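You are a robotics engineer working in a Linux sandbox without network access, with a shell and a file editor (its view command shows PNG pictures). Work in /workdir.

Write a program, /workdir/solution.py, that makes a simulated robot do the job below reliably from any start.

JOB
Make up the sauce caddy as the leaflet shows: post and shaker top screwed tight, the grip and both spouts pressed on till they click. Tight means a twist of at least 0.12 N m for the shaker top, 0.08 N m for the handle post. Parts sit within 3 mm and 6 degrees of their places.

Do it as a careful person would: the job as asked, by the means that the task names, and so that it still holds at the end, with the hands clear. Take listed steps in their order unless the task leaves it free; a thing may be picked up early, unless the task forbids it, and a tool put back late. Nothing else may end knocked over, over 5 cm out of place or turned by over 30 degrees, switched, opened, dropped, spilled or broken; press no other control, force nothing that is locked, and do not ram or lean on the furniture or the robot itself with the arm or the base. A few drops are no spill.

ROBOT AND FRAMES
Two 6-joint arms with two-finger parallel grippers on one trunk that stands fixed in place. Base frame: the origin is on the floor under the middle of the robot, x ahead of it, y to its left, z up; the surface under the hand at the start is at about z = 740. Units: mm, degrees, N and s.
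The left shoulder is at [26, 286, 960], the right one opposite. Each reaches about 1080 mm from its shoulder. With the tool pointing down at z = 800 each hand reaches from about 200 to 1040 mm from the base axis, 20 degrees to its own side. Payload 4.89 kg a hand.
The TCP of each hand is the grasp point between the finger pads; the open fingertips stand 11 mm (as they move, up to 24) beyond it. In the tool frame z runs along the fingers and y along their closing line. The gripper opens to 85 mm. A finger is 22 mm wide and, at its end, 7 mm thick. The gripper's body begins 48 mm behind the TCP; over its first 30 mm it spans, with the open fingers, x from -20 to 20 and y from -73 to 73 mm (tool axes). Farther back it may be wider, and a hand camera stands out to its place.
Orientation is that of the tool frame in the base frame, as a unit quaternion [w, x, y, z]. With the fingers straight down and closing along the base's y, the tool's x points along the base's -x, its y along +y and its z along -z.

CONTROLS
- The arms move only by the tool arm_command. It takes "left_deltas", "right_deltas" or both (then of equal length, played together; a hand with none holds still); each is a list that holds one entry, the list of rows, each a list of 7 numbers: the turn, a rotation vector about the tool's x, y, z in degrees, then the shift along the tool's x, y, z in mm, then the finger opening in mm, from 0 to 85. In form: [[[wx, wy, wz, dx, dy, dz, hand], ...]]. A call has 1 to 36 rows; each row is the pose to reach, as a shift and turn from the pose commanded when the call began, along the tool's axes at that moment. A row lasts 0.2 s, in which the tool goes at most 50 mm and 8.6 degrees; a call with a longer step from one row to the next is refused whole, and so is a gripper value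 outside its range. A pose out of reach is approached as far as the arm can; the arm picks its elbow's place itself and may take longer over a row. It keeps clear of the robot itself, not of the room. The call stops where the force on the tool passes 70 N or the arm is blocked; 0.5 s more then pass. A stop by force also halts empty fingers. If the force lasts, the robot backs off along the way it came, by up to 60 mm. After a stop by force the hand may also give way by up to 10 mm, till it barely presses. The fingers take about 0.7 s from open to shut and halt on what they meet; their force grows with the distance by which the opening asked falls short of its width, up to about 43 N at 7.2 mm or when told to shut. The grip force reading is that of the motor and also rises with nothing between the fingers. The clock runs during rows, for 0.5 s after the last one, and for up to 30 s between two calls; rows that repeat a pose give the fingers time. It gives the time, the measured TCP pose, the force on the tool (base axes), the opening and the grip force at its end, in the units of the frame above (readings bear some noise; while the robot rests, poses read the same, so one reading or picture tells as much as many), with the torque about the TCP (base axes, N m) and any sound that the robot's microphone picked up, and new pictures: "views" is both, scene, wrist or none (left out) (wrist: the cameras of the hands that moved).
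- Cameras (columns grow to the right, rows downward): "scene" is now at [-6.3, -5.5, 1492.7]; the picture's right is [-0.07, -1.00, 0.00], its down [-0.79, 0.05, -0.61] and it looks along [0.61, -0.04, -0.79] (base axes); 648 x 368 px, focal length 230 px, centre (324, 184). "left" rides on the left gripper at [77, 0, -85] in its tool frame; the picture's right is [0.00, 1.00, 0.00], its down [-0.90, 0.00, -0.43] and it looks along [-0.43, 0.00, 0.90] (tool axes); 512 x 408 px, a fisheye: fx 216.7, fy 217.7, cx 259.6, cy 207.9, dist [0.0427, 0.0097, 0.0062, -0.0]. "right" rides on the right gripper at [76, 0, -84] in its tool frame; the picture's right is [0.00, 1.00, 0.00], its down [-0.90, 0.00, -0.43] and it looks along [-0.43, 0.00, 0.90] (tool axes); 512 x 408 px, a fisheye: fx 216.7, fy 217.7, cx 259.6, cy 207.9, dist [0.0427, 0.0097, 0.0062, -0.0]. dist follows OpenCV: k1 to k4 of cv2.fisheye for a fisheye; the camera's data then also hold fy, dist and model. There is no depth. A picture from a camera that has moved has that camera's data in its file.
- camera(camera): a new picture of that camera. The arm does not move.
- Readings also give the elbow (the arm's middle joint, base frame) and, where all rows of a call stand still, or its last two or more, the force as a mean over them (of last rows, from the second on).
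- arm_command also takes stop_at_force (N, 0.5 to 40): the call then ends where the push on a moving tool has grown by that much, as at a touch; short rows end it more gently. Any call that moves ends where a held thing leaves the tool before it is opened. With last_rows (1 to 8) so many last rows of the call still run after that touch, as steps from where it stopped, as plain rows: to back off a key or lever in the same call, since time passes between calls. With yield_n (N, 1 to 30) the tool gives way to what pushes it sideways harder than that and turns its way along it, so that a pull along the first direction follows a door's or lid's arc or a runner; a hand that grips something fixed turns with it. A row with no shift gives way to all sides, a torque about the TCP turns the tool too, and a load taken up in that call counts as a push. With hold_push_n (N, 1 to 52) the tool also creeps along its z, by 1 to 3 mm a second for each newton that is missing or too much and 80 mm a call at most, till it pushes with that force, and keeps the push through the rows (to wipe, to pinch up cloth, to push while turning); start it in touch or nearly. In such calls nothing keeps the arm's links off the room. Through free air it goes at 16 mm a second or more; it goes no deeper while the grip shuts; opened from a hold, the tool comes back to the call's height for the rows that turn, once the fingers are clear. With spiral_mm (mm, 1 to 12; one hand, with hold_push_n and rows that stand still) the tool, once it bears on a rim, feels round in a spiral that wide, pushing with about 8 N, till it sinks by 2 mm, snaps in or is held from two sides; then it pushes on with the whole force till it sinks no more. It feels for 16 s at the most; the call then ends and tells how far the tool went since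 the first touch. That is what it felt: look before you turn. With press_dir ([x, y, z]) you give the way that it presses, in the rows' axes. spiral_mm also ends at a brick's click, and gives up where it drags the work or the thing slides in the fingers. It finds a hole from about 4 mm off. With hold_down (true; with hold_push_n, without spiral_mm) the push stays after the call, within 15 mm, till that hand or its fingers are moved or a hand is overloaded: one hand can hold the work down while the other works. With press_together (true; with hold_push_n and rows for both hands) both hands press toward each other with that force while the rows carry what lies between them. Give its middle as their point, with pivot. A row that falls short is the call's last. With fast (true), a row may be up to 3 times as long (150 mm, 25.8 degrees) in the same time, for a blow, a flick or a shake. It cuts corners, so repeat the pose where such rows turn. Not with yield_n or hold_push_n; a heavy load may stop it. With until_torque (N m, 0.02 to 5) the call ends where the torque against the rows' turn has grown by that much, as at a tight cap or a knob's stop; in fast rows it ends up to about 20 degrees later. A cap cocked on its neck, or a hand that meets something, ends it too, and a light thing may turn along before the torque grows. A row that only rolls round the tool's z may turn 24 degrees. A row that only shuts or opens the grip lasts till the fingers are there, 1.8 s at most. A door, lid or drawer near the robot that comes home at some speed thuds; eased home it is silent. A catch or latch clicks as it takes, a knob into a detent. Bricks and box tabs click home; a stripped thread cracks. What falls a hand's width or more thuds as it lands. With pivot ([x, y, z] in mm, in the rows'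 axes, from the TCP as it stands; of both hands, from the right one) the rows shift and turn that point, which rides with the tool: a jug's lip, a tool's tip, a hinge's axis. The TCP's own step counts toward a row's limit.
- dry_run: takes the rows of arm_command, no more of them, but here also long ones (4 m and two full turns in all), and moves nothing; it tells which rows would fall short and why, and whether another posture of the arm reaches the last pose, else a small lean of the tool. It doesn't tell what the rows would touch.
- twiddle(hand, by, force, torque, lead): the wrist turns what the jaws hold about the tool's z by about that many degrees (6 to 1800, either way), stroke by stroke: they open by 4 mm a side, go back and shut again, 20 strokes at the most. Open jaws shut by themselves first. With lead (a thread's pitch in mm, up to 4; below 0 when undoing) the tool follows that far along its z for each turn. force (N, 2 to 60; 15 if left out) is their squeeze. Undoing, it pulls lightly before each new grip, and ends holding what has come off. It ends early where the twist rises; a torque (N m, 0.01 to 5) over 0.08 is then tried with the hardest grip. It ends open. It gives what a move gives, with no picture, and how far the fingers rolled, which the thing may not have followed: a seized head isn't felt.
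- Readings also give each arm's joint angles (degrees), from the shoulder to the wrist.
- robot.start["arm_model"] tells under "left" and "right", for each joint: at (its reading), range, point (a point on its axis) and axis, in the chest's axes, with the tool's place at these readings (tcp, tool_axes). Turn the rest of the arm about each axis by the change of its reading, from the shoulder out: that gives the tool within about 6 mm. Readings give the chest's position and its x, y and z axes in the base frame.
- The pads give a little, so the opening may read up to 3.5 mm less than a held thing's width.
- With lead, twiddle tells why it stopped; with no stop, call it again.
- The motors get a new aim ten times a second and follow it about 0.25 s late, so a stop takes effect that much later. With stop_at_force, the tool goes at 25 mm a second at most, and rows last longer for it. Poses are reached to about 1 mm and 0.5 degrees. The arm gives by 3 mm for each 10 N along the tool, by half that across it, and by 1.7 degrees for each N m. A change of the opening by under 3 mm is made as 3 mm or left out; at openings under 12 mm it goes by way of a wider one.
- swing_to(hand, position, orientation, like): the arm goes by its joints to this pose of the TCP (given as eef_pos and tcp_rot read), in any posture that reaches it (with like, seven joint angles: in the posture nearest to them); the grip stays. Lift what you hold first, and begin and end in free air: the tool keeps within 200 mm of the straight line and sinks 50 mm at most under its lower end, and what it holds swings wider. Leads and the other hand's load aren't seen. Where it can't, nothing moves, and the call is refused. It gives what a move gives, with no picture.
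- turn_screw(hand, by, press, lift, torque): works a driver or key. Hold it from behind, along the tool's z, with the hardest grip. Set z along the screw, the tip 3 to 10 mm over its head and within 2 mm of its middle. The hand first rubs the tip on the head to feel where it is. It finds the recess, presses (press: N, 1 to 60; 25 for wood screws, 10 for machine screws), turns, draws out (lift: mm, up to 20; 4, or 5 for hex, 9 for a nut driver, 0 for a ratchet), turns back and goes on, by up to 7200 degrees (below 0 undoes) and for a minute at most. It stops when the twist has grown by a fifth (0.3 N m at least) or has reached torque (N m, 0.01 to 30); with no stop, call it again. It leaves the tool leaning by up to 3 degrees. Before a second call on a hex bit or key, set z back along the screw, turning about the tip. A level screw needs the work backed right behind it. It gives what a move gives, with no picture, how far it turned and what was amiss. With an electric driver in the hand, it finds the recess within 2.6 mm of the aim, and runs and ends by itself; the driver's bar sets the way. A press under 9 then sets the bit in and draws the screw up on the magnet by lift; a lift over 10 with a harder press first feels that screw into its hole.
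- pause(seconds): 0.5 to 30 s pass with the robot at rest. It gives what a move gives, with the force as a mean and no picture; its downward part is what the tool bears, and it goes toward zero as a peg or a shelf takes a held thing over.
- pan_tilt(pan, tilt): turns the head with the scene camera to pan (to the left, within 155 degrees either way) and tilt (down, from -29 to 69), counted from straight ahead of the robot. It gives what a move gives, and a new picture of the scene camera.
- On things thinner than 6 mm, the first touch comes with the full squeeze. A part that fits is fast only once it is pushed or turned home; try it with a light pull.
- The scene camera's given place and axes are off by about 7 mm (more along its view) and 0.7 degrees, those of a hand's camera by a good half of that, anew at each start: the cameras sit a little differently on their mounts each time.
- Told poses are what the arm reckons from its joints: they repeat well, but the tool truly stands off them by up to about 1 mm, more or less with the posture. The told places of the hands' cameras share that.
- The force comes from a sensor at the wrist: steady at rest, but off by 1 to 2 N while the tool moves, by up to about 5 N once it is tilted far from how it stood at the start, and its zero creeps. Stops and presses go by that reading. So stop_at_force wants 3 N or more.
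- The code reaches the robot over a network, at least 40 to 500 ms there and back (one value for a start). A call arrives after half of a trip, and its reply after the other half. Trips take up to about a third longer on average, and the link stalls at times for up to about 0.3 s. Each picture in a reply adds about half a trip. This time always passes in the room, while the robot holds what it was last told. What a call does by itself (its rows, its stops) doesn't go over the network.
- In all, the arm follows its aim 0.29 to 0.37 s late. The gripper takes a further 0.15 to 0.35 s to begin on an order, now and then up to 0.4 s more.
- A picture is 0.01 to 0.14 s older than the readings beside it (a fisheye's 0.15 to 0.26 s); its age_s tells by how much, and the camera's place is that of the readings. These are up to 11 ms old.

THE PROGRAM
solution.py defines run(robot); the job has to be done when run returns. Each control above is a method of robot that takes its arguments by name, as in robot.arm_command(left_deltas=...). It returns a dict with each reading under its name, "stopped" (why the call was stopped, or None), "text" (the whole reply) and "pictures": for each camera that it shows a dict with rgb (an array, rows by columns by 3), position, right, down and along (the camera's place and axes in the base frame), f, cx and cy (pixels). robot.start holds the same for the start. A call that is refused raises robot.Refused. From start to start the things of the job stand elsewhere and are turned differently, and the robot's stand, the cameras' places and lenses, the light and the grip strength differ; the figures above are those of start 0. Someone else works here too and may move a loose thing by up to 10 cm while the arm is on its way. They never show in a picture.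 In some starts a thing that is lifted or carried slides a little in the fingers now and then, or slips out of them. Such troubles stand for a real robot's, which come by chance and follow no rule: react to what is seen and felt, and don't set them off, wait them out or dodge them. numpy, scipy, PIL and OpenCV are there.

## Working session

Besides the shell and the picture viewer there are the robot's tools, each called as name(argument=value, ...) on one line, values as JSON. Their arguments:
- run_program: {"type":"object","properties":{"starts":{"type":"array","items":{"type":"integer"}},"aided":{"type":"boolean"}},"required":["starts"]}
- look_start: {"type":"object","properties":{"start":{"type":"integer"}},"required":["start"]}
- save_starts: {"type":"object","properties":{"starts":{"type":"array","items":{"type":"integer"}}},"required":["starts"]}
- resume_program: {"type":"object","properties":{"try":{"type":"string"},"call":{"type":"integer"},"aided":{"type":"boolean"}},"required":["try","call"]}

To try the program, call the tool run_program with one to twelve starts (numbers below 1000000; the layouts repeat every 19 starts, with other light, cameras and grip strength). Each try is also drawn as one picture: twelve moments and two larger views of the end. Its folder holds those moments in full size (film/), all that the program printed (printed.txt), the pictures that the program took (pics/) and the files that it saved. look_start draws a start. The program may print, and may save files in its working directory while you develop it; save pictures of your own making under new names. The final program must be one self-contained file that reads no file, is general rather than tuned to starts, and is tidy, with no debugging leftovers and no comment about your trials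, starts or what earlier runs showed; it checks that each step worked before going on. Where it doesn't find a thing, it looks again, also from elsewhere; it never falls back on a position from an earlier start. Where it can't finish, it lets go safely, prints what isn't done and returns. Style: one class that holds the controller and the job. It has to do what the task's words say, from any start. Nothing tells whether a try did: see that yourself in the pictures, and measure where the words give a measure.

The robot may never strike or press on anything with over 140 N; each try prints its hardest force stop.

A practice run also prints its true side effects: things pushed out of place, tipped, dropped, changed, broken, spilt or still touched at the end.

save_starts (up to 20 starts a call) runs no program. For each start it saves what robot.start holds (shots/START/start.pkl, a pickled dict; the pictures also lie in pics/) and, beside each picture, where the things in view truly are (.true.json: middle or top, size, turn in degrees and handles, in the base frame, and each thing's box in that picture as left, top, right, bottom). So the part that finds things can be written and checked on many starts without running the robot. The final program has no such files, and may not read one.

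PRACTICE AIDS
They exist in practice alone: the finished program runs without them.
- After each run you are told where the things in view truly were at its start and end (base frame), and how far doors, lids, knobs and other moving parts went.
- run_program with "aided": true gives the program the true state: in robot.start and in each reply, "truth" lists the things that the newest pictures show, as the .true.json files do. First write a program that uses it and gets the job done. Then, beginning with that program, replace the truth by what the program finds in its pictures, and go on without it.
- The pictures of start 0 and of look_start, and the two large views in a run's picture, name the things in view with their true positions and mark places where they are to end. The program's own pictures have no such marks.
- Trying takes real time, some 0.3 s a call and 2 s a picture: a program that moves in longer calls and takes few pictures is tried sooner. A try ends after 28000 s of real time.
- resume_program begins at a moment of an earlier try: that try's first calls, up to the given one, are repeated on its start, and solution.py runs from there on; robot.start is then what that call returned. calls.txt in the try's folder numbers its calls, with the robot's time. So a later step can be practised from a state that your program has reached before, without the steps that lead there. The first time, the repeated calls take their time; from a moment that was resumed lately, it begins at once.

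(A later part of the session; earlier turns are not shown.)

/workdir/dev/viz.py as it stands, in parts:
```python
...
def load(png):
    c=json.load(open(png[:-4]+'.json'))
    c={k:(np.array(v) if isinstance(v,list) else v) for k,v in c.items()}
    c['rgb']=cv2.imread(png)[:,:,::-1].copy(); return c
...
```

run_program(starts=[1,2,3,4,5,6], aided=true)

```text
start 1: the program ran to its end; ended at 824 s after 429 calls; force stops 0; side effects: none; picture: runs/023_start1/film.png
truly, at the start (base frame, mm): wooden caddy middle [593.0, -119.0, 761.0], turned -89.0 degrees; soy bottle middle [759.0, -380.0, 794.0], turned 110.0 degrees; vinegar bottle middle [563.0, -360.0, 799.0], turned -168.0 degrees; chilli pot middle [580.0, 54.0, 766.0], turned 121.0 degrees; pepper shaker middle [624.0, 154.0, 776.0], turned -142.0 degrees; toothpick holder middle [493.0, 18.0, 776.0], turned -85.0 degrees; chilli pot lid middle [435.0, -411.0, 754.0], turned 103.0 degrees; handle post middle [430.0, -273.0, 751.0], turned -98.0 degrees; handle grip middle [412.0, -49.0, 753.0], turned 53.0 degrees; red spout middle [353.0, -361.0, 756.0], turned 40.0 degrees; yellow spout middle [419.0, 85.0, 756.0], turned 175.0 degrees; shaker top middle [445.0, -157.0, 749.0], turned 71.0 degrees; clay lid middle [595.0, -563.0, 754.0], turned -90.0 degrees; caddy leaflet middle [758.0, -70.0, 883.0], turned -88.0 degrees; tea strainer middle [595.0, -650.0, 765.0], turned -90.0 degrees; clay cup middle [595.0, -736.0, 765.0], turned -90.0 degrees
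truly, at the end (base frame, mm): wooden caddy middle [596.0, -118.0, 761.0], turned -90.0 degrees; soy bottle middle [626.0, -51.0, 804.0], turned -25.0 degrees; vinegar bottle middle [626.0, -185.0, 809.0], turned 55.0 degrees; chilli pot middle [566.0, -50.0, 776.0], turned -6.0 degrees; pepper shaker middle [565.0, -117.0, 786.0], turned -104.0 degrees; toothpick holder middle [565.0, -186.0, 786.0], turned -145.0 degrees; chilli pot lid middle [566.0, -50.0, 809.0], turned 13.0 degrees; handle post middle [626.0, -118.0, 843.0], turned 4.0 degrees; handle grip middle [626.0, -118.0, 918.0], turned -37.0 degrees; red spout middle [626.0, -51.0, 865.0], turned -95.0 degrees; yellow spout middle [626.0, -185.0, 875.0], turned 40.0 degrees; shaker top middle [565.0, -117.0, 823.0], turned -30.0 degrees; clay lid middle [595.0, -563.0, 754.0], turned -90.0 degrees; tea tray middle [410.0, -705.0, 747.0], turned 0.0 degrees; tea strainer middle [595.0, -650.0, 765.0], turned -90.0 degrees; clay cup middle [595.0, -736.0, 765.0], turned -90.0 degrees
truly, parts that move: door lever turns from 0 (shut) to 40 (open) degrees: -0 at the start, -0 to -0 on the way, -0 at the end; light switch rocker turns from -7 (shut) to 7 (open) degrees: 7 at the start, 7 to 7 on the way, 7 at the end
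chilli pot: stopped in row 2 (left hand): the held thing left the tool; the commanded pose is now the measured one
    SURVEY {'pot': ([583.0, 42.0, 740.0], [0.0, 0.0, 1.0])}
not done: []

start 2: the program ran to its end; ended at 795 s after 387 calls; force stops 0; side effects: none; picture: runs/023_start2/film.png
truly, at the start (base frame, mm): wooden caddy middle [707.0, 1.0, 761.0], turned -93.0 degrees; soy bottle middle [619.0, -231.0, 794.0], turned -81.0 degrees; vinegar bottle middle [720.0, -202.0, 799.0], turned 83.0 degrees; chilli pot middle [660.0, 229.0, 766.0], turned 64.0 degrees; pepper shaker middle [626.0, 155.0, 776.0], turned -111.0 degrees; toothpick holder middle [487.0, 72.0, 776.0], turned -75.0 degrees; chilli pot lid middle [494.0, -278.0, 754.0], turned 126.0 degrees; handle post middle [701.0, -360.0, 751.0], turned 123.0 degrees; handle grip middle [598.0, -330.0, 753.0], turned -147.0 degrees; red spout middle [781.0, -217.0, 756.0], turned 143.0 degrees; yellow spout middle [588.0, 226.0, 756.0], turned -141.0 degrees; shaker top middle [569.0, -15.0, 749.0], turned -158.0 degrees; clay lid middle [695.0, -463.0, 754.0], turned -90.0 degrees; tea strainer middle [695.0, -550.0, 765.0], turned -90.0 degrees; light switch rocker middle [935.0, 150.0, 1243.0], turned to 7.0 degrees (shut -7.0, open 7.0); caddy leaflet middle [866.0, 45.0, 883.0], turned -90.0 degrees
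truly, at the end (base frame, mm): wooden caddy middle [707.0, 1.0, 761.0], turned -93.0 degrees; soy bottle middle [740.0, 68.0, 804.0], turned -126.0 degrees; vinegar bottle middle [734.0, -68.0, 809.0], turned 37.0 degrees; chilli pot middle [681.0, 70.0, 776.0], turned -53.0 degrees; pepper shaker middle [678.0, 3.0, 786.0], turned 71.0 degrees; toothpick holder middle [673.0, -66.0, 786.0], turned -135.0 degrees; chilli pot lid middle [682.0, 70.0, 809.0], turned 36.0 degrees; handle post middle [737.0, 0.0, 843.0], turned 90.0 degrees; handle grip middle [737.0, 0.0, 918.0], turned 137.0 degrees; red spout middle [740.0, 68.0, 865.0], turned 82.0 degrees; yellow spout middle [734.0, -68.0, 875.0], turned -82.0 degrees; shaker top middle [678.0, 3.0, 823.0], turned 111.0 degrees; tea tray middle [510.0, -605.0, 747.0], turned 0.0 degrees; tea strainer middle [695.0, -550.0, 765.0], turned -90.0 degrees; clay lid middle [695.0, -463.0, 754.0], turned -90.0 degrees; clay cup middle [695.0, -636.0, 765.0], turned -90.0 degrees
truly, parts that move: light switch rocker turns from -7 (shut) to 7 (open) degrees: 7 at the start, 7 to 7 on the way, 7 at the end; door lever turns from 0 (shut) to 40 (open) degrees: -0 at the start, -0 to -0 on the way, -0 at the end
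    MOVED pot [660. 229. 740.] [717. 178. 740.] [0. 0. 1.]
chilli pot: moved
    SURVEY {}
not done: []

start 3: the program ran to its end; ended at 470 s after 254 calls; force stops 0; side effects: none; picture: runs/023_start3/film.png
truly, at the start (base frame, mm): wooden caddy middle [697.0, -31.0, 761.0], turned -90.0 degrees; soy bottle middle [557.0, -279.0, 794.0], turned 17.0 degrees; vinegar bottle middle [803.0, -285.0, 799.0], turned 134.0 degrees; chilli pot middle [602.0, 200.0, 766.0], turned 133.0 degrees; pepper shaker middle [714.0, 249.0, 776.0], turned 146.0 degrees; toothpick holder middle [559.0, 20.0, 776.0], turned 144.0 degrees; chilli pot lid middle [627.0, -293.0, 754.0], turned -175.0 degrees; handle post middle [621.0, -202.0, 751.0], turned 180.0 degrees; handle grip middle [521.0, -111.0, 753.0], turned 115.0 degrees; red spout middle [727.0, -231.0, 756.0], turned 89.0 degrees; yellow spout middle [541.0, 82.0, 756.0], turned 179.0 degrees; shaker top middle [686.0, 162.0, 749.0], turned -141.0 degrees; clay lid middle [695.0, -463.0, 754.0], turned -90.0 degrees; tea strainer middle [695.0, -550.0, 765.0], turned -90.0 degrees; caddy leaflet middle [865.0, 62.0, 883.0], turned -91.0 degrees; light switch rocker middle [936.0, 150.0, 1243.0], turned to 7.0 degrees (shut -7.0, open 7.0)
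truly, at the end (base frame, mm): wooden caddy middle [698.0, -32.0, 761.0], turned -90.0 degrees; soy bottle middle [557.0, -279.0, 794.0], turned 17.0 degrees; vinegar bottle middle [803.0, -285.0, 799.0], turned 134.0 degrees; chilli pot middle [602.0, 200.0, 766.0], turned 133.0 degrees; pepper shaker middle [714.0, 249.0, 776.0], turned 146.0 degrees; toothpick holder middle [559.0, 20.0, 776.0], turned 144.0 degrees; chilli pot lid middle [627.0, -293.0, 754.0], turned -175.0 degrees; handle post middle [728.0, -31.0, 843.0], turned 51.0 degrees; handle grip middle [776.0, -55.0, 757.0], turned 87.0 degrees; red spout middle [727.0, -231.0, 756.0], turned 89.0 degrees; yellow spout middle [541.0, 82.0, 756.0], turned 179.0 degrees; shaker top middle [686.0, 162.0, 749.0], turned -141.0 degrees; tea tray middle [510.0, -605.0, 747.0], turned 0.0 degrees; tea strainer middle [695.0, -550.0, 765.0], turned -90.0 degrees; clay lid middle [695.0, -463.0, 754.0], turned -90.0 degrees; clay cup middle [695.0, -636.0, 765.0], turned -90.0 degrees
truly, parts that move: light switch rocker turns from -7 (shut) to 7 (open) degrees: 7 at the start, 7 to 7 on the way, 7 at the end; door lever turns from 0 (shut) to 40 (open) degrees: -0 at the start, -0 to -0 on the way, -0 at the end
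handle grip: the handle grip did not go into its place
    SURVEY {'grip': ([775.0, -68.0, 757.0], [0.05, 1.0, 0.0])}
handle grip: no room to stand up the handle grip
    SURVEY {}
handle grip: no room to stand up the handle grip
    SURVEY {}
handle grip: no room to stand up the handle grip
    SURVEY {}
not done: ['grip', 'soy', 'vinegar', 'red', 'yellow', 'pot', 'shaker', 'picks', 'top', 'lid']

start 4: the program ran to its end; ended at 427 s after 253 calls; force stops 0; side effects: none; picture: runs/023_start4/film.png
truly, at the start (base frame, mm): wooden caddy middle [603.0, 58.0, 761.0], turned -87.0 degrees; soy bottle middle [487.0, -166.0, 794.0], turned -164.0 degrees; vinegar bottle middle [809.0, -318.0, 799.0], turned 45.0 degrees; chilli pot middle [565.0, 341.0, 766.0], turned 111.0 degrees; pepper shaker middle [454.0, 152.0, 776.0], turned -84.0 degrees; toothpick holder middle [553.0, 208.0, 776.0], turned 162.0 degrees; chilli pot lid middle [487.0, -263.0, 754.0], turned 162.0 degrees; handle post middle [589.0, -149.0, 751.0], turned 113.0 degrees; handle grip middle [589.0, -284.0, 753.0], turned -112.0 degrees; red spout middle [645.0, -284.0, 756.0], turned 177.0 degrees; yellow spout middle [634.0, 287.0, 756.0], turned -120.0 degrees; shaker top middle [453.0, 249.0, 749.0], turned -159.0 degrees; clay lid middle [645.0, -413.0, 754.0], turned -90.0 degrees; tea strainer middle [645.0, -500.0, 765.0], turned -90.0 degrees; caddy leaflet middle [803.0, 13.0, 883.0], turned -85.0 degrees; light switch rocker middle [885.0, 200.0, 1243.0], turned to 7.0 degrees (shut -7.0, open 7.0)
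truly, at the end (base frame, mm): wooden caddy middle [604.0, 58.0, 761.0], turned -90.0 degrees; soy bottle middle [487.0, -166.0, 794.0], turned -164.0 degrees; vinegar bottle middle [809.0, -318.0, 799.0], turned 45.0 degrees; chilli pot middle [565.0, 341.0, 766.0], turned 111.0 degrees; pepper shaker middle [454.0, 152.0, 776.0], turned -84.0 degrees; toothpick holder middle [553.0, 208.0, 776.0], turned 162.0 degrees; chilli pot lid middle [487.0, -263.0, 754.0], turned 162.0 degrees; handle post middle [634.0, 58.0, 843.0], turned 81.0 degrees; handle grip middle [576.0, 59.0, 763.0], turned 19.0 degrees; red spout middle [645.0, -284.0, 756.0], turned 177.0 degrees; yellow spout middle [634.0, 287.0, 756.0], turned -120.0 degrees; shaker top middle [453.0, 249.0, 749.0], turned -159.0 degrees; tea tray middle [460.0, -555.0, 747.0], turned 0.0 degrees; tea strainer middle [645.0, -500.0, 765.0], turned -90.0 degrees; clay cup middle [645.0, -586.0, 765.0], turned -90.0 degrees; clay lid middle [645.0, -413.0, 754.0], turned -90.0 degrees
truly, parts that move: light switch rocker turns from -7 (shut) to 7 (open) degrees: 7 at the start, 7 to 7 on the way, 7 at the end; door lever turns from 0 (shut) to 40 (open) degrees: -0 at the start, -0 to -0 on the way, -0 at the end
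handle grip: the handle grip did not go into its place
    SURVEY {'grip': ([576.0, 59.0, 776.0], [0.0, 0.0, -1.0])}
handle grip: no room to stand up the handle grip
    SURVEY {}
handle grip: no room to stand up the handle grip
    SURVEY {}
handle grip: no room to stand up the handle grip
    SURVEY {}
not done: ['grip', 'soy', 'vinegar', 'red', 'yellow', 'pot', 'shaker', 'picks', 'top', 'lid']

start 5: the program ran to its end; ended at 734 s after 388 calls; force stops 0; side effects: none; picture: runs/023_start5/film.png
truly, at the start (base frame, mm): wooden caddy middle [730.0, -44.0, 761.0], turned -109.0 degrees; soy bottle middle [708.0, -378.0, 794.0], turned -60.0 degrees; vinegar bottle middle [614.0, -386.0, 799.0], turned 167.0 degrees; chilli pot middle [759.0, 230.0, 766.0], turned 49.0 degrees; pepper shaker middle [681.0, 197.0, 776.0], turned -53.0 degrees; toothpick holder middle [727.0, -283.0, 776.0], turned -65.0 degrees; chilli pot lid middle [647.0, -299.0, 754.0], turned 87.0 degrees; handle post middle [576.0, -206.0, 751.0], turned 179.0 degrees; handle grip middle [584.0, 74.0, 753.0], turned -35.0 degrees; red spout middle [816.0, -309.0, 756.0], turned 82.0 degrees; yellow spout middle [587.0, -122.0, 756.0], turned 115.0 degrees; shaker top middle [766.0, 139.0, 749.0], turned 16.0 degrees; clay lid middle [745.0, -513.0, 754.0], turned -90.0 degrees; tea strainer middle [745.0, -600.0, 765.0], turned -90.0 degrees; caddy leaflet middle [922.0, 14.0, 883.0], turned -89.0 degrees; tea tray middle [560.0, -655.0, 747.0], turned 0.0 degrees
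truly, at the end (base frame, mm): wooden caddy middle [730.0, -44.0, 761.0], turned -109.0 degrees; soy bottle middle [781.0, 11.0, 804.0], turned -120.0 degrees; vinegar bottle middle [736.0, -118.0, 809.0], turned 107.0 degrees; chilli pot middle [724.0, 29.0, 776.0], turned -86.0 degrees; pepper shaker middle [702.0, -36.0, 786.0], turned 164.0 degrees; toothpick holder middle [680.0, -98.0, 786.0], turned -140.0 degrees; chilli pot lid middle [725.0, 28.0, 809.0], turned -19.0 degrees; handle post middle [758.0, -54.0, 843.0], turned -30.0 degrees; handle grip middle [758.0, -54.0, 918.0], turned -125.0 degrees; red spout middle [781.0, 11.0, 865.0], turned 21.0 degrees; yellow spout middle [736.0, -118.0, 875.0], turned 54.0 degrees; shaker top middle [702.0, -36.0, 823.0], turned -121.0 degrees; tea tray middle [560.0, -655.0, 747.0], turned 0.0 degrees; tea strainer middle [745.0, -600.0, 765.0], turned -90.0 degrees; clay lid middle [745.0, -513.0, 754.0], turned -90.0 degrees
truly, parts that move: light switch rocker turns from -7 (shut) to 7 (open) degrees: 7 at the start, 7 to 7 on the way, 7 at the end; door lever turns from 0 (shut) to 40 (open) degrees: -0 at the start, -0 to -0 on the way, -0 at the end
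    MOVED red [ 816.  -309.   739.5] [ 812.  -251.   739.5] [0. 0. 1.]
red spout: moved
    SURVEY {'red': ([810.0, -231.0, 740.0], [0.0, 0.0, 1.0])}
not done: []

start 6: the program ran to its end; ended at 714 s after 367 calls; force stops 0; side effects: none; picture: runs/023_start6/film.png
truly, at the start (base frame, mm): wooden caddy middle [623.0, -4.0, 761.0], turned 90.0 degrees; soy bottle middle [827.0, -206.0, 794.0], turned -82.0 degrees; vinegar bottle middle [513.0, -201.0, 799.0], turned -89.0 degrees; chilli pot middle [458.0, 312.0, 766.0], turned -73.0 degrees; pepper shaker middle [581.0, 215.0, 776.0], turned 26.0 degrees; toothpick holder middle [572.0, 140.0, 776.0], turned -58.0 degrees; chilli pot lid middle [587.0, -303.0, 754.0], turned -50.0 degrees; handle post middle [690.0, -204.0, 751.0], turned -22.0 degrees; handle grip middle [706.0, -307.0, 753.0], turned -83.0 degrees; red spout middle [472.0, -64.0, 756.0], turned 43.0 degrees; yellow spout middle [500.0, 77.0, 756.0], turned 162.0 degrees; shaker top middle [529.0, 296.0, 749.0], turned 85.0 degrees; clay lid middle [645.0, -413.0, 754.0], turned -90.0 degrees; light switch rocker middle [886.0, 200.0, 1243.0], turned to 7.0 degrees (shut -7.0, open 7.0); tea strainer middle [645.0, -500.0, 765.0], turned -90.0 degrees; caddy leaflet middle [820.0, 100.0, 883.0], turned -90.0 degrees
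truly, at the end (base frame, mm): wooden caddy middle [622.0, -4.0, 761.0], turned 89.0 degrees; soy bottle middle [591.0, -72.0, 804.0], turned -176.0 degrees; vinegar bottle middle [593.0, 65.0, 809.0], turned -134.0 degrees; chilli pot middle [458.0, 312.0, 766.0], turned -73.0 degrees; pepper shaker middle [581.0, 215.0, 776.0], turned 26.0 degrees; toothpick holder middle [572.0, 140.0, 776.0], turned -58.0 degrees; chilli pot lid middle [587.0, -303.0, 754.0], turned -50.0 degrees; handle post middle [592.0, -3.0, 843.0], turned 91.0 degrees; handle grip middle [592.0, -3.0, 918.0], turned 8.0 degrees; red spout middle [591.0, -72.0, 865.0], turned -90.0 degrees; yellow spout middle [500.0, 77.0, 756.0], turned 162.0 degrees; shaker top middle [529.0, 296.0, 749.0], turned 85.0 degrees; tea tray middle [460.0, -555.0, 747.0], turned 0.0 degrees; tea strainer middle [645.0, -500.0, 765.0], turned -90.0 degrees; clay cup middle [645.0, -586.0, 765.0], turned -90.0 degrees; clay lid middle [645.0, -413.0, 754.0], turned -90.0 degrees
truly, parts that move: light switch rocker turns from -7 (shut) to 7 (open) degrees: 7 at the start, 7 to 7 on the way, 7 at the end; door lever turns from 0 (shut) to 40 (open) degrees: -0 at the start, -0 to -0 on the way, -0 at the end
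red spout: stopped in row 2 (left hand): the held thing left the tool; the commanded pose is now the measured one
    SURVEY {}
red spout: stopped in row 2 (left hand): the held thing left the tool; the commanded pose is now the measured one
    SURVEY {}
red spout: stopped in row 2 (left hand): the held thing left the tool; the commanded pose is now the measured one
    SURVEY {}
red spout: stopped in row 2 (left hand): the held thing left the tool; the commanded pose is now the measured one
    SURVEY {}
not done: ['red', 'yellow', 'pot', 'shaker', 'picks', 'top', 'lid']
```

```bash
cd /workdir && for s in 3 4; do echo "--- $s"; grep -v "stroke post turned [0-9]\{3\} " runs/023_start$s/trace.txt | cut -c1-170 | head -32; done; echo --- 6; grep -v "stroke post turned [0-9]\{3\} " runs/023_start6/trace.txt | cut -c1-170 | tail -42 | head -24
```

```text
--- 3
    in hand post [ 0.3 -0.2  0.6] [ 0.3 -0.  -0.8] 
    feel post True [-23.7  31.4   0.5] [1.6, -0.1, -1.3]
    in hand post [ 0.5  0.5 -0.3] [ 0.  0. -0.] 
    feel post True [ 0.8 -0.9  4. ] [0.1, -0.3, 0.2]
    stroke post turned 1080 twist 0.010 t 205.4 left [ 728.6  -30.9  905.6 -114.9   -0. ] F [2.2, 3.0, 5.4] w 12.8 
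    stroke post turned 1260 twist 0.010 t 221.5 left [ 728.7  -30.6  905.3 -114.9   -0.4] F [2.5, 4.6, 5.8] w 12.8 
    stroke post turned 1440 twist 0.150 t 238.2 left [ 728.5  -31.4  904.4 -114.5   -0.3] F [0.6, 2.5, 5.9] w 12.8 
    stroke post turned 1500 twist 0.150 t 251.4 left [727.7 -31.7 902.5   5.3   0.1] F [1.6, 0.7, 5.0] w 12.8 
== post left t 255.7 off [0. 1. 0.] tilt 0 [698. -32. -90.] []
    in hand grip [-1.1 -0.2  0.1] [ 0.1  0.2 -0. ] 
    feel grip True [ 0.1  0.8 10. ] [0.8, -0.7, 0.8]
    feel grip True [ 1.4  1.3 10.8] [-1.0, -0.7, 1.3]
    feel grip True [ 1.4  1.7 11. ] [0.1, -0.5, 0.8]
    feel grip True [-0.3  1.8 11. ] [0.9, -1.4, 0.0]
    feel grip True [-0.6  0.7  9.5] [0.6, -0.5, -0.4]
    feel grip True [-0.6  0.3  9.9] [0.5, 0.2, -0.6]
    feel grip True [ 1.3 -0.6 11.2] [-0.2, -0.7, 0.4]
    feel grip True [ 3.   2.8 11.1] [0.1, -0.6, 0.5]
    feel grip True [ 1.6  3.4 11.2] [0.3, -0.3, 0.2]
    feel grip True [-0.3  3.4 11.1] [0.3, -1.0, 0.5]
    feel grip True [-2.3  3.3 11.1] [-0.1, -0.6, 0.8]
    feel grip True [-2.7  1.3 11.4] [0.3, -0.1, 1.2]
    feel grip True [-2.9 -0.6 11.1] [0.6, -0.3, 0.8]
    feel grip True [ 0.2 -2.5 10.8] [0.5, -0.5, 1.6]
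    feel grip True [ 2.  -1.4 11. ] [-0.5, -0.9, 1.6]
    feel grip True [ 3.2  0.2 11. ] [-0.1, -0.3, 1.1]
handle grip: the handle grip did not go into its place
    feel grip True [ 3.2  0.2 11. ] [0.1, -0.3, 1.4]
    SURVEY {'grip': ([775.0, -68.0, 757.0], [0.05, 1.0, 0.0])}
handle grip: no room to stand up the handle grip
    SURVEY {}
handle grip: no room to stand up the handle grip
--- 4
    in hand post [ 0.2 -0.6  2.6] [ 1.1  0.7 -1.2] SLID
    feel post True [-23.3  29.    0. ] [0.5, -1.1, 0.2]
    in hand post [-2.  -2.   0.4] [0.1 0.5 0. ] SLID
    feel post True [ 0.1 -0.9  3.8] [0.4, 0.0, 0.1]
    stroke post turned 1080 twist 0.030 t 187.5 left [ 635.2   59.7  905.  -109.8   -0.2] F [5.5, 2.6, 7.1] w 12.8 
    stroke post turned 1260 twist 0.030 t 203.6 left [ 635.1   59.7  905.1 -109.8   -0. ] F [4.5, 3.5, 5.3] w 12.8 
    stroke post turned 1440 twist 0.170 t 219.5 left [ 634.5   59.4  903.9 -109.7   -0.1] F [3.6, 3.1, 5.4] w 12.8 
    stroke post turned 1500 twist 0.170 t 232.1 left [634.1  58.8 903.5  10.8   0.3] F [0.2, 0.9, 5.5] w 12.8 
== post left t 235.9 off [0. 0. 0.] tilt 0 [604.  58. -90.] []
    in hand grip [ 0.1  0.  -0.5] [ 0.2 -0.2 -0. ] 
    feel grip True [ 0.3 -0.1  9.5] [-0.9, -0.5, 0.0]
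    feel grip True [ 1.2 -0.5 10.4] [-1.0, -0.4, 0.3]
    feel grip True [ 0.4  0.6 10.3] [-0.6, -0.2, 0.2]
    feel grip True [-0.7  1.4 11.1] [-0.4, -0.1, 0.2]
    feel grip True [-1.8  0.4 11.2] [-0.5, -0.1, 0.6]
    feel grip True [-0.5 -1.  10.2] [-0.1, 0.2, -0.8]
    feel grip True [ 0.6 -0.7  9.9] [-0.6, 0.2, -0.3]
    feel grip True [ 3.4  1.3 11. ] [-0.7, -0.1, 0.4]
    feel grip True [ 1.   2.9 10.9] [-0.5, -0.1, 0.2]
    feel grip True [-1.2  2.6 10.8] [-0.4, -0.1, 0.1]
    feel grip True [-1.8  1.4 10.9] [-0.8, 0.1, 0.5]
    feel grip True [-3.8 -0.1 11.1] [-0.7, -0.3, 0.6]
    feel grip True [-2.  -1.8 11.2] [-0.6, 0.1, 0.9]
    feel grip True [-1.1 -2.9 11. ] [-0.7, -0.3, 0.7]
    feel grip True [ 2.  -3.  10.2] [-0.4, -0.3, 0.8]
    feel grip True [ 3.  -1.5  9.9] [-0.8, -0.3, 0.7]
handle grip: the handle grip did not go into its place
    feel grip True [ 3.  -1.3  9.9] [-0.2, 0.0, 0.5]
    SURVEY {'grip': ([576.0, 59.0, 776.0], [0.0, 0.0, -1.0])}
handle grip: no room to stand up the handle grip
    SURVEY {}
handle grip: no room to stand up the handle grip
--- 6
    feel red True [ 1.5 -0.1  8.6] [-0.1, -0.2, 1.1]
    feel red True [1.2 0.3 0.9] [0.3, -0.2, 1.3]
    push 12 t 409.2 left [592.5 -71.1 875.   45.   -0.1] F [-1.2, -0.9, 10.6] w 27.6 
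    push 20 t 411.3 left [592.6 -71.2 874.8  45.   -0.1] F [-3.2, 0.2, 20.7] w 27.6 
    push 25 t 425.7 left [592.6 -72.3 889.8 -45.    0.5] F [-4.1, 0.5, 24.3] w 14.0 
    push 33 t 427.8 left [592.4 -72.2 889.4 -45.2   0.3] F [-5.8, 2.6, 32.7] w 12.4 snap
red spout: stopped in row 2 (left hand): the held thing left the tool; the commanded pose is now the measured one
    SURVEY {}
    in hand red [0.5 0.4 0.4] [-0.1 -0.5 -0. ] 
    feel red True [ 0.  -0.6  0.4] [0.1, -0.5, -1.6]
    push 12 t 485.9 left [591.1 -72.2 875.1  44.9   0.2] F [-2.3, 1.2, 9.7] w 27.6 
    push 20 t 488.1 left [591.2 -72.3 875.   44.9   0.1] F [-3.7, 2.5, 17.5] w 27.6 
    push 25 t 503.6 left [591.3 -72.7 889.3 -44.9   0.4] F [-2.6, 3.6, 26.0] w 14.4 
    push 33 t 506.4 left [592.4 -72.6 889.8 -45.    0.9] F [-4.2, 3.6, 34.6] w 12.0 
    push 41 t 508.5 left [592.5 -72.7 889.8 -45.    0.9] F [-4.8, 3.9, 39.8] w 12.4 
    push 47 t 510.6 left [592.3 -73.  889.7 -44.9   0.9] F [-4.8, 5.9, 45.8] w 12.8 
    push 52 t 512.8 left [592.3 -72.8 889.6 -45.    1.1] F [-5.1, 4.8, 51.5] w 12.8 
red spout: stopped in row 2 (left hand): the held thing left the tool; the commanded pose is now the measured one
    SURVEY {}
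    in hand red [-0.  -0.5  0. ] [0.1 0.5 0. ] 
    feel red True [ 0.9 -0.5  0.3] [-0.2, 0.0, 0.9]
    push 12 t 570.5 left [591.8 -72.1 875.4  44.8  -0. ] F [-1.7, 1.1, 10.6] w 27.6 
    push 20 t 572.6 left [591.9 -72.4 875.3  44.8   0.1] F [-3.3, 2.0, 18.0] w 27.6 
    push 25 t 588.4 left [592.4 -72.7 889.8 -44.8   0.3] F [-1.8, 0.5, 26.4] w 11.6 
```

```bash
cd /workdir && for s in 1 2 5; do echo "--- $s"; grep -v "stroke post turned [0-9]\{3\} " runs/023_start$s/trace.txt | cut -c1-150 | grep -v "push 12\|push 25"; done
```

```text
--- 1
    in hand post [-0.2 -0.6 -2. ] [0.2 0.2 0.5] SLID
    feel post True [-23.8 -29.8   0.2] [0.7, -0.7, 0.2]
    in hand post [0.6 1.  0.1] [ 0.3 -0.4  0. ] 
    feel post True [ 0.5 -0.5  4. ] [1.3, -0.9, -0.1]
    stroke post turned 1080 twist 0.001 t 202.9 left [ 624.8 -117.2  905.5 -122.5   -0.6] F [5.3, 2.4, 5.8] w 12.8 
    stroke post turned 1260 twist -0.009 t 219.7 left [ 625.1 -117.6  905.  -122.3   -0.8] F [4.3, 3.6, 5.8] w 12.8 
    stroke post turned 1440 twist 0.110 t 236.2 left [ 625.8 -117.5  903.8 -122.1   -0.1] F [5.4, 2.6, 4.3] w 12.8 
    stroke post turned 1500 twist 0.130 t 250.1 left [ 624.1 -118.8  903.5   -2.4    0.1] F [2.9, 1.3, 5.5] w 12.8 
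== post left t 254.4 off [0. 0. 0.] tilt 0 [ 596. -118.  -90.] []
    in hand grip [-1.   0.5  0. ] [-0.3 -0.1  0. ] 
    feel grip True [-0.4 -0.6 10.7] [-0.6, -0.8, 0.9]
    feel grip True [ 1.6  0.3 11.3] [0.2, -0.5, 0.9]
    feel grip True [ 1.   1.5 11.2] [0.5, -0.3, 1.4]
    feel grip True [-1.5  0.9 11.3] [-0.3, -0.2, 1.8]
    feel grip True [-0.9 -0.1 10.1] [0.2, -0.7, 0.5]
    feel grip True [-0.9 -0.9  1.4] [0.2, -0.4, 0.8]
    push 20 t 302.7 left [ 625.  -119.1  937.9    0.3    0.5] F [-2.4, 1.6, 19.1] w 33.6 
    push 33 t 316.7 left [ 625.4 -119.6  956.4   -0.2    0.3] F [-4.2, 2.7, 32.2] w 13.6 
    push 41 t 318.8 left [ 625.  -119.3  955.6   -0.2    0.3] F [-5.1, 3.3, 41.2] w 13.6 snap
== grip left t 321.2 off [0. 0. 0.] tilt 0 [ 596. -118.  -90.] ['snap']
    in hand soy [-0.8 -0.7 -0.4] [-0.3  0.4  0. ] 
    feel soy True [-0.1 -0.3 -0.4] [-0.5, 1.2, -0.5]
== soy right t 357.2 off [ 0. -1.  0.] tilt 0 [ 596. -118.  -90.] []
    in hand vinegar [-0.2 -0.2  4.7] [0.7 0.6 0. ] SLID
    feel vinegar True [ 0.6 -0.7  0.6] [0.3, 0.4, 0.2]
== vinegar right t 386.9 off [0. 0. 0.] tilt 0 [ 596. -118.  -90.] []
    in hand red [-0.6  0.8  0. ] [-0.  0.  0.] 
    feel red True [-0.2 -0.7  8.5] [0.2, -0.5, -0.1]
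    feel red True [ 1.8 -1.   9.5] [-0.2, -0.5, 0.9]
    feel red True [ 0.4 -0.1  9.2] [0.1, -0.8, 0.4]
    feel red True [-0.7 -0.1  1.1] [-0.3, -0.6, 1.7]
    push 20 t 435.8 left [625.5 -50.4 873.7 -44.8   0.4] F [-1.1, -0.2, 19.8] w 27.5 snap
== red left t 440.3 off [ 0.  -1.   0.5] tilt 0 [ 596. -118.  -90.] ['snap']
    in hand yellow [-0.6  0.3 -1. ] [-0.8  0.8  0. ] 
    feel yellow True [ 0.4 -0.2  9.3] [0.1, 0.5, 0.4]
    feel yellow True [ 1.8 -0.3  9.4] [-0.7, 0.3, 1.0]
    feel yellow True [0.8 0.8 9.2] [-0.3, 1.3, 1.1]
    feel yellow True [-0.8  1.1  0.5] [-0.9, 1.0, 1.4]
    push 20 t 487.9 right [ 626.4 -184.6  884.6  -44.8    0.1] F [-2.4, -0.3, 20.7] w 27.5 
    push 33 t 502.1 right [ 627.1 -185.   898.9  -60.2    0.3] F [-4.3, -1.9, 33.5] w 13.6 snap
== yellow right t 504.6 off [0.  1.  0.5] tilt 0 [ 596. -118.  -90.] ['snap']
chilli pot: stopped in row 2 (left hand): the held thing left the tool; the commanded pose is now the measured one
    feel pot True [ 13.5 104.4  -3.3] [-0.1, -0.5, 0.9]
    SURVEY {'pot': ([583.0, 42.0, 740.0], [0.0, 0.0, 1.0])}
    in hand pot [-0.1  0.3 -0.1] [0.3 0.  0. ] 
    feel pot True [ 0.6 -0.3  0.1] [0.0, -0.6, 1.2]
== pot left t 593.0 off [0. 0. 0.] tilt 0 [ 596. -118.  -90.] []
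    in hand shaker [0.4 0.5 0. ] [ 0.3  0.1 -0.1] 
    feel shaker True [ 0.4  0.4 -0.1] [0.4, -0.8, -0.2]
== shaker left t 624.9 off [ 0.   1.  -0.5] tilt 0 [ 596. -118.  -90.] []
    in hand picks [0.  0.1 0.1] [0.1 0.  0. ] 
    feel picks True [-0.2 -0.3 -0.3] [0.5, -0.6, 0.3]
== picks left t 654.3 off [-1.  0.  0.] tilt 0 [ 596. -118.  -90.] []
    in hand top [-0.9  0.7 -0.1] [-0.5 -0.   0.1] 
    feel top True [0.1 0.3 8.1] [0.0, -0.6, 0.0]
    feel top True [1.6 1.3 8.6] [0.5, -1.5, 0.0]
    feel top True [0.7 2.1 7.8] [0.7, -1.7, -0.1]
    feel top True [-0.1  1.3  5.4] [0.3, -0.6, 1.0]
    stroke top turned 120 twist -0.055 t 706.2 left [ 561.6 -111.2  845.5  -60.1   20.6] F [-0.8, -1.9, 10.0] w 34.7 
    stroke top turned 240 twist -0.061 t 719.0 left [ 561.7 -110.9  843.8  -60.2   20.9] F [0.2, -2.5, 10.1] w 34.7 
    stroke top turned 360 twist -0.062 t 731.1 left [ 562.  -110.6  843.5  -59.7   20.5] F [0.3, -2.4, 11.1] w 34.7 
    stroke top turned 480 twist -0.035 t 744.3 left [ 562.1 -110.7  841.9  -60.2   20.7] F [0.7, -2.6, 10.1] w 34.4 
    stroke top turned 560 twist 0.036 t 755.4 left [ 557.9 -114.5  840.2  -19.7   20.5] F [-1.0, -2.2, 11.2] w 34.7 
    stroke top turned 620 twist 0.129 t 765.1 left [ 559.  -118.6  840.9    0.6   20.6] F [-0.3, -2.2, 19.2] w 34.4 
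    stroke top turned 680 twist 0.209 t 774.8 left [ 558.2 -118.   834.1    0.1   21.1] F [2.4, -5.7, 18.2] w 34.4 
    stroke top turned 740 twist 0.146 t 784.4 left [ 557.9 -117.5  833.3    0.6   20.6] F [1.6, -3.1, 14.7] w 34.4 
== top left t 788.9 off [-1.   1.   0.4] tilt 0 [ 596. -118.  -90.] []
    in hand lid [ 0.6 -0.1  1.1] [-0.5  0.2  0. ] 
    feel lid True [-0.2 -0.   0. ] [-0.6, 1.1, 1.5]
== lid right t 820.4 off [0. 0. 0.] tilt 0 [ 596. -118.  -90.] []
not done: []
--- 2
    in hand post [-1.   0.5  0.3] [ 0.  -0.2 -0. ] 
    feel post True [-22.4  32.3  -0.6] [0.9, 0.7, -0.3]
    in hand post [-0.2  0.  -0.1] [-0.   0.1  0. ] 
    feel post True [0.3 0.6 4.1] [0.0, 0.5, 0.2]
    stroke post turned 1080 twist 0.000 t 216.2 left [ 736.9   -0.8  904.9 -112.4   -0.1] F [-0.6, 0.7, 6.1] w 12.7 
    stroke post turned 1260 twist 0.010 t 233.0 left [ 736.7   -0.4  904.7 -112.3   -0. ] F [-0.8, -1.8, 4.9] w 12.7 
    stroke post turned 1440 twist 0.110 t 250.2 left [ 736.9   -0.2  904.5 -112.4    0.1] F [-3.6, -1.6, 5.0] w 12.7 
    stroke post turned 1500 twist 0.140 t 264.3 left [737.6  -0.1 903.4   8.   -0. ] F [-0.5, -0.2, 6.2] w 12.7 
== post left t 268.8 off [0.  0.6 0. ] tilt 0 [707.   1. -93.] []
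    in hand grip [-0.  -1.  -0.6] [0.4 0.5 0. ] 
    feel grip True [-0.2  0.5  1. ] [-0.5, -0.1, 1.3]
    push 20 t 304.7 right [737.    0.1 937.3  -0.2   0.1] F [-3.1, -1.7, 20.9] w 33.6 
    push 33 t 319.9 right [737.1   0.7 954.7  -0.2   0. ] F [-7.3, -2.9, 33.5] w 13.2 snap
== grip right t 322.7 off [0.  0.6 0. ] tilt 0 [707.   1. -93.] ['snap']
    in hand soy [-2.2 -0.6 -0. ] [ 0.8 -0.   0. ] SLID
    feel soy True [ 0.2  0.5 -0.2] [0.0, 0.3, 0.3]
== soy right t 353.6 off [-0.5  0.7  0. ] tilt 0 [707.   1. -93.] []
    in hand vinegar [ 1.7 -0.6  0.4] [-1.1  0.3  0. ] SLID
    feel vinegar True [-0.5 -1.  -0.4] [-0.2, 0.0, 0.8]
== vinegar right t 383.7 off [0.6 0.5 0. ] tilt 0 [707.   1. -93.] []
    in hand red [-1.4 -0.8 -0.8] [ 0.2 -0.2 -0. ] 
    feel red True [-0.3  0.3  9.5] [0.1, 0.0, 0.9]
    feel red True [0.7 1.2 9.3] [-0.4, 0.0, 1.4]
    feel red True [0.3 1.8 9.5] [0.0, -0.2, 1.2]
    feel red True [-1.5  2.3  9.3] [-0.1, 0.1, 1.1]
    feel red True [-1.7  0.2  0.6] [-0.5, 0.0, 1.3]
    push 20 t 433.8 right [739.5  68.1 875.   45.2   0.2] F [-3.2, -1.5, 19.8] w 27.6 
== red right t 449.9 off [-0.5  0.7  0.5] tilt 0 [707.   1. -93.] ['snap']
    in hand yellow [ 0.8 -0.3 -0.4] [ 0.5 -0.3  0. ] 
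    feel yellow True [0.6 1.1 8.6] [0.1, 0.1, -0.5]
    feel yellow True [2.3 0.9 9.6] [-0.5, 0.1, 0.5]
    feel yellow True [1.6 1.8 8.8] [-0.3, -0.6, 0.7]
    feel yellow True [0.4 2.  0.9] [0.0, -0.1, 1.0]
    push 20 t 488.2 right [733.9 -66.4 884.6  44.6   0.4] F [-1.4, -2.2, 20.6] w 27.6 snap
== yellow right t 493.2 off [0.6 0.5 0.5] tilt 0 [707.   1. -93.] ['snap']
    MOVED pot [660. 229. 740.] [717. 178. 740.] [0. 0. 1.]
chilli pot: moved
    SURVEY {}
    in hand pot [0.1 0.2 0.1] [-0.  -0.1  0. ] 
    feel pot True [-0.1  0.3  0.1] [0.3, 0.3, 0.2]
== pot left t 572.5 off [0.4 0.5 0. ] tilt 0 [707.   1. -93.] []
    in hand shaker [ 1.2  0.2 -1. ] [-0.3  0.1  0.1] 
    feel shaker True [-0.1 -0.3 -0.5] [0.7, -0.3, 1.4]
== shaker left t 605.0 off [-1.  -0.6 -0.5] tilt 0 [707.   1. -93.] []
    in hand picks [-0.3  0.2 -0.1] [-0.1  0.1  0. ] 
    feel picks True [-0.3 -0.3  0.3] [0.3, -0.1, 0.5]
== picks left t 636.5 off [-0.5 -0.7  0. ] tilt 0 [707.   1. -93.] []
    in hand top [ 1.   0.3 -0.6] [-0.2  0.3  0. ] 
    feel top True [-0.7 -0.2  4.8] [0.9, -0.2, 1.0]
    stroke top turned 125 twist -0.121 t 683.1 left [673.7   9.8 845.  -64.8  20.4] F [-0.8, 2.6, 9.8] w 34.9 
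    stroke top turned 250 twist -0.069 t 696.2 left [673.5  10.  843.9 -65.2  20.2] F [1.3, 1.8, 8.1] w 34.9 
    stroke top turned 375 twist -0.073 t 710.0 left [673.6   9.3 842.  -65.   20.4] F [0.6, 1.3, 10.9] w 34.9 
    stroke top turned 500 twist -0.060 t 723.4 left [673.5   8.9 841.2 -65.   20.5] F [-1.5, -1.0, 10.4] w 34.9 
    stroke top turned 560 twist 0.085 t 734.9 left [669.7   3.  841.6   0.2  19.6] F [-0.7, -1.0, 9.0] w 34.9 
    stroke top turned 620 twist 0.175 t 745.5 left [669.7   2.3 840.1   0.5  21. ] F [-1.1, 1.3, 19.2] w 34.4 
    stroke top turned 680 twist 0.157 t 756.3 left [668.2   2.3 835.9   0.3  21.2] F [-1.8, 4.3, 18.8] w 34.9 
== top left t 760.6 off [1.  0.4 0.4] tilt 0 [707.   1. -93.] []
    in hand lid [-0.4 -0.4  0.7] [ 0.4  0.2 -0. ] 
    feel lid True [ 0.7 -0.3  0.1] [0.1, -0.1, 0.5]
== lid left t 791.0 off [ 1.4 -0.5  0. ] tilt 0 [707.   1. -93.] []
not done: []
--- 5
    in hand post [-1.   0.3  0.4] [-0.1 -0.2 -0.1] 
    feel post True [-12.5  37.1   0.2] [-2.0, -3.1, -1.6]
    in hand post [-0.3 -0.5  0.1] [ 0.2  0.4 -0. ] 
    feel post True [-0.2  0.1  4.1] [0.0, 0.7, 0.5]
    stroke post turned 1080 twist 0.010 t 199.6 right [758.2 -53.7 905.4 -72.4   0. ] F [-1.0, -0.5, 5.7] w 12.8 
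    stroke post turned 1260 twist 0.020 t 215.3 right [758.3 -54.  904.9 -72.5  -0.1] F [-1.2, -1.1, 5.3] w 12.8 
    stroke post turned 1440 twist 0.150 t 231.2 right [758.1 -53.6 904.4 -72.3  -0.2] F [-0.9, -1.0, 7.6] w 12.8 
    stroke post turned 1500 twist 0.180 t 244.1 right [758.8 -53.3 903.   47.9   0.5] F [-0.2, -0.9, 5.2] w 12.8 
== post right t 248.3 off [-0.4 -0.2  0. ] tilt 0 [ 730.  -44. -109.] []
    in hand grip [-0.2  0.1  0. ] [-0.3 -0.2  0. ] 
    feel grip True [-0.3 -0.1  1.3] [-0.3, -0.1, 1.4]
    push 20 t 277.5 right [758.3 -53.7 937.9   0.2   0.3] F [-1.3, -1.8, 19.7] w 33.6 
== grip right t 291.8 off [-0.4 -0.2  0. ] tilt 0 [ 730.  -44. -109.] ['snap']
    in hand soy [ 0.4 -0.1  0.1] [ 0.3  0.  -0. ] 
    feel soy True [-0.   0.2  0. ] [-0.4, -0.3, 0.0]
== soy right t 320.2 off [-0.5 -0.5  0. ] tilt 0 [ 730.  -44. -109.] []
    in hand vinegar [-0.2  0.1  0.3] [-0.2 -0.1  0. ] 
    feel vinegar True [-0.6  0.5  0.4] [-0.2, -0.4, 0.3]
== vinegar right t 347.4 off [-0.2  1.1  0. ] tilt 0 [ 730.  -44. -109.] []
    MOVED red [ 816.  -309.   739.5] [ 812.  -251.   739.5] [0. 0. 1.]
red spout: moved
    SURVEY {'red': ([810.0, -231.0, 740.0], [0.0, 0.0, 1.0])}
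    in hand red [ 0.4 -0.4 -0.5] [0.4 0.1 0. ] 
    feel red True [-0.6 -0.1  1. ] [0.1, 0.0, 0.7]
    push 20 t 412.5 right [781.   11.  875.1  30.2   0.3] F [-1.0, -0.2, 19.2] w 27.6 
== red right t 426.7 off [0.5 0.5 0.5] tilt 0 [ 730.  -44. -109.] ['snap']
    in hand yellow [-0.6 -0.8 -0.4] [-0.2  0.2  0. ] 
    feel yellow True [-0.6  1.1  8.8] [-0.3, -0.5, 0.1]
    feel yellow True [1.6 1.6 9.4] [-0.3, 0.1, 0.3]
    feel yellow True [0.8 2.7 9.6] [-0.2, -0.2, 0.6]
    feel yellow True [-0.8  1.9  9. ] [-0.6, -0.4, 0.9]
    feel yellow True [-1.7  1.   8.4] [0.1, 0.1, -0.4]
    feel yellow True [-0.8  0.2  0.8] [-0.6, -0.1, 1.1]
    push 20 t 473.1 right [ 736.  -117.7  884.9   30.     0.3] F [-1.5, -0.2, 19.7] w 28.1 
    push 33 t 486.8 right [ 736.7 -117.2  900.1   30.     0.8] F [-3.4, -0.4, 32.5] w 13.2 
    push 41 t 488.8 right [ 736.4 -117.2  899.1   30.     0.9] F [-4.2, -1.2, 39.8] w 13.7 snap
== yellow right t 491.2 off [-0.2  0.1  0.5] tilt 0 [ 730.  -44. -109.] ['snap']
    in hand pot [0.2 0.1 0.4] [-0.1  0.   0. ] 
    feel pot True [-0.  -0.6  0. ] [0.9, -0.5, 1.1]
== pot left t 525.9 off [ 0.2 -1.1  0. ] tilt 0 [ 730.  -44. -109.] []
    in hand shaker [0.8 0.  0.5] [-0.2  0.1  0. ] 
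    feel shaker True [-0.4  0.2 -0.1] [0.3, -0.1, 1.0]
== shaker left t 554.7 off [-0.6 -0.8 -0.5] tilt 0 [ 730.  -44. -109.] []
    in hand picks [ 0.2 -0.1 -0.1] [-0.4 -0.   0. ] 
    feel picks True [ 0.2  0.1 -0.1] [-0.4, -0.2, 0.7]
== picks right t 588.6 off [0.5 0.5 0. ] tilt 0 [ 730.  -44. -109.] []
    in hand top [ 0.2 -0.3  0.6] [ 0.1 -0.3 -0. ] 
    feel top True [-0.6 -0.1  5.1] [1.4, 0.7, 1.2]
    stroke top turned 120 twist 0.017 t 634.0 left [699.8 -27.2 845.1 -79.8  20.3] F [-2.9, -2.3, 9.0] w 34.8 
    stroke top turned 240 twist 0.052 t 647.0 left [699.2 -27.  841.2 -79.8  20.3] F [-1.0, -4.4, 7.4] w 34.8 
    stroke top turned 360 twist 0.049 t 659.5 left [699.5 -26.5 842.2 -80.   20.4] F [-1.9, -2.5, 9.6] w 34.8 
    stroke top turned 480 twist 0.054 t 671.5 left [700.4 -26.4 842.2 -80.   20.7] F [0.8, -0.8, 10.0] w 34.8 
    stroke top turned 560 twist 0.195 t 682.9 left [695.3 -29.7 841.  -39.7  20.5] F [0.3, 2.6, 10.7] w 34.8 
    stroke top turned 620 twist 0.159 t 692.9 left [694.6 -32.5 837.8 -19.8  20.9] F [-0.7, -0.8, 16.8] w 34.4 
== top left t 697.2 off [ 0.4 -1.8  0.4] tilt 0 [ 730.  -44. -109.] []
    in hand lid [-0.4 -0.4  0.2] [ 0.1 -0.  -0. ] 
    feel lid True [ 0.6 -1.2 -0.1] [-0.6, 0.2, 0.6]
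== lid right t 729.5 off [ 1.2 -2.1  0. ] tilt 0 [ 730.  -44. -109.] []
not done: []
```

```bash
cd /workdir && cat > dev/tight.py <<'E'
import pickle,sys,glob
for d in sys.argv[1:]:
    try: log=pickle.load(open(d+'/log.pkl','rb'))
    except Exception: continue
    out=[d]
    for n,a,b in (('post','handle post','wooden caddy'),('top','shaker top','pepper shaker')):
        A=[e for e in log if e['tag']=='aim '+n]; B=[e for e in log if e['tag']=='verify '+n]
        if A and B:
            r=lambda e:e['truth'][a]['yaw']-e['truth'][b]['yaw']
            tot={'post':1440,'top':540}[n]
            out.append('%s %+.0f (host turned %.0f)'%(n,(r(A[-1])-r(B[-1])-tot+180)%360-180,(A[-1]['truth'][b]['yaw']-B[-1]['truth'][b]['yaw']+60)%360-60))
    print(*out)
E
python3 dev/tight.py runs/022_start0 runs/023_start?; python3 - <<'E'
import pickle
log=pickle.load(open('/workdir/runs/023_start1/log.pkl','rb'))
e=[e for e in log if e['tag']=='aim top'][0]; print(e['truth']['shaker top']); print(e['reading'].keys())
E
grep -n "left the tool" -r runs/023_start1/calls.txt | head -3
```

```text
runs/022_start0 post +0 (host turned 1) top +0 (host turned 78)
runs/023_start1 post +1 (host turned 1) top +0 (host turned 191)
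runs/023_start2 post +0 (host turned 0) top +4 (host turned 132)
runs/023_start3 post +1 (host turned 0)
runs/023_start4 post +0 (host turned 3)
runs/023_start5 post +0 (host turned 0) top -6 (host turned 82)
runs/023_start6 post +1 (host turned 1)
{'name': 'shaker top', 'centre': [567.0, -117.0, 862.0], 'size': [35.0, 35.0, 18.0], 'yaw': -19.0, 'tilt': 1, 'foot_top_z': [852.0, 871.0]}
dict_keys(['stopped', 'text', 'time_s', 'left_eef_pos', 'left_tcp_rot', 'left_contact_force', 'left_ft_torque', 'left_gripper_width', 'left_finger_force', 'left_joint angles', 'left_elbow', 'right_eef_pos', 'right_tcp_rot', 'right_contact_force', 'right_ft_torque', 'right_gripper_width', 'right_finger_force', 'right_joint angles', 'right_elbow', "left joints allow a turn about the tool's z of", 'chest position', 'chest axes', 'head pan, tilt'])
```

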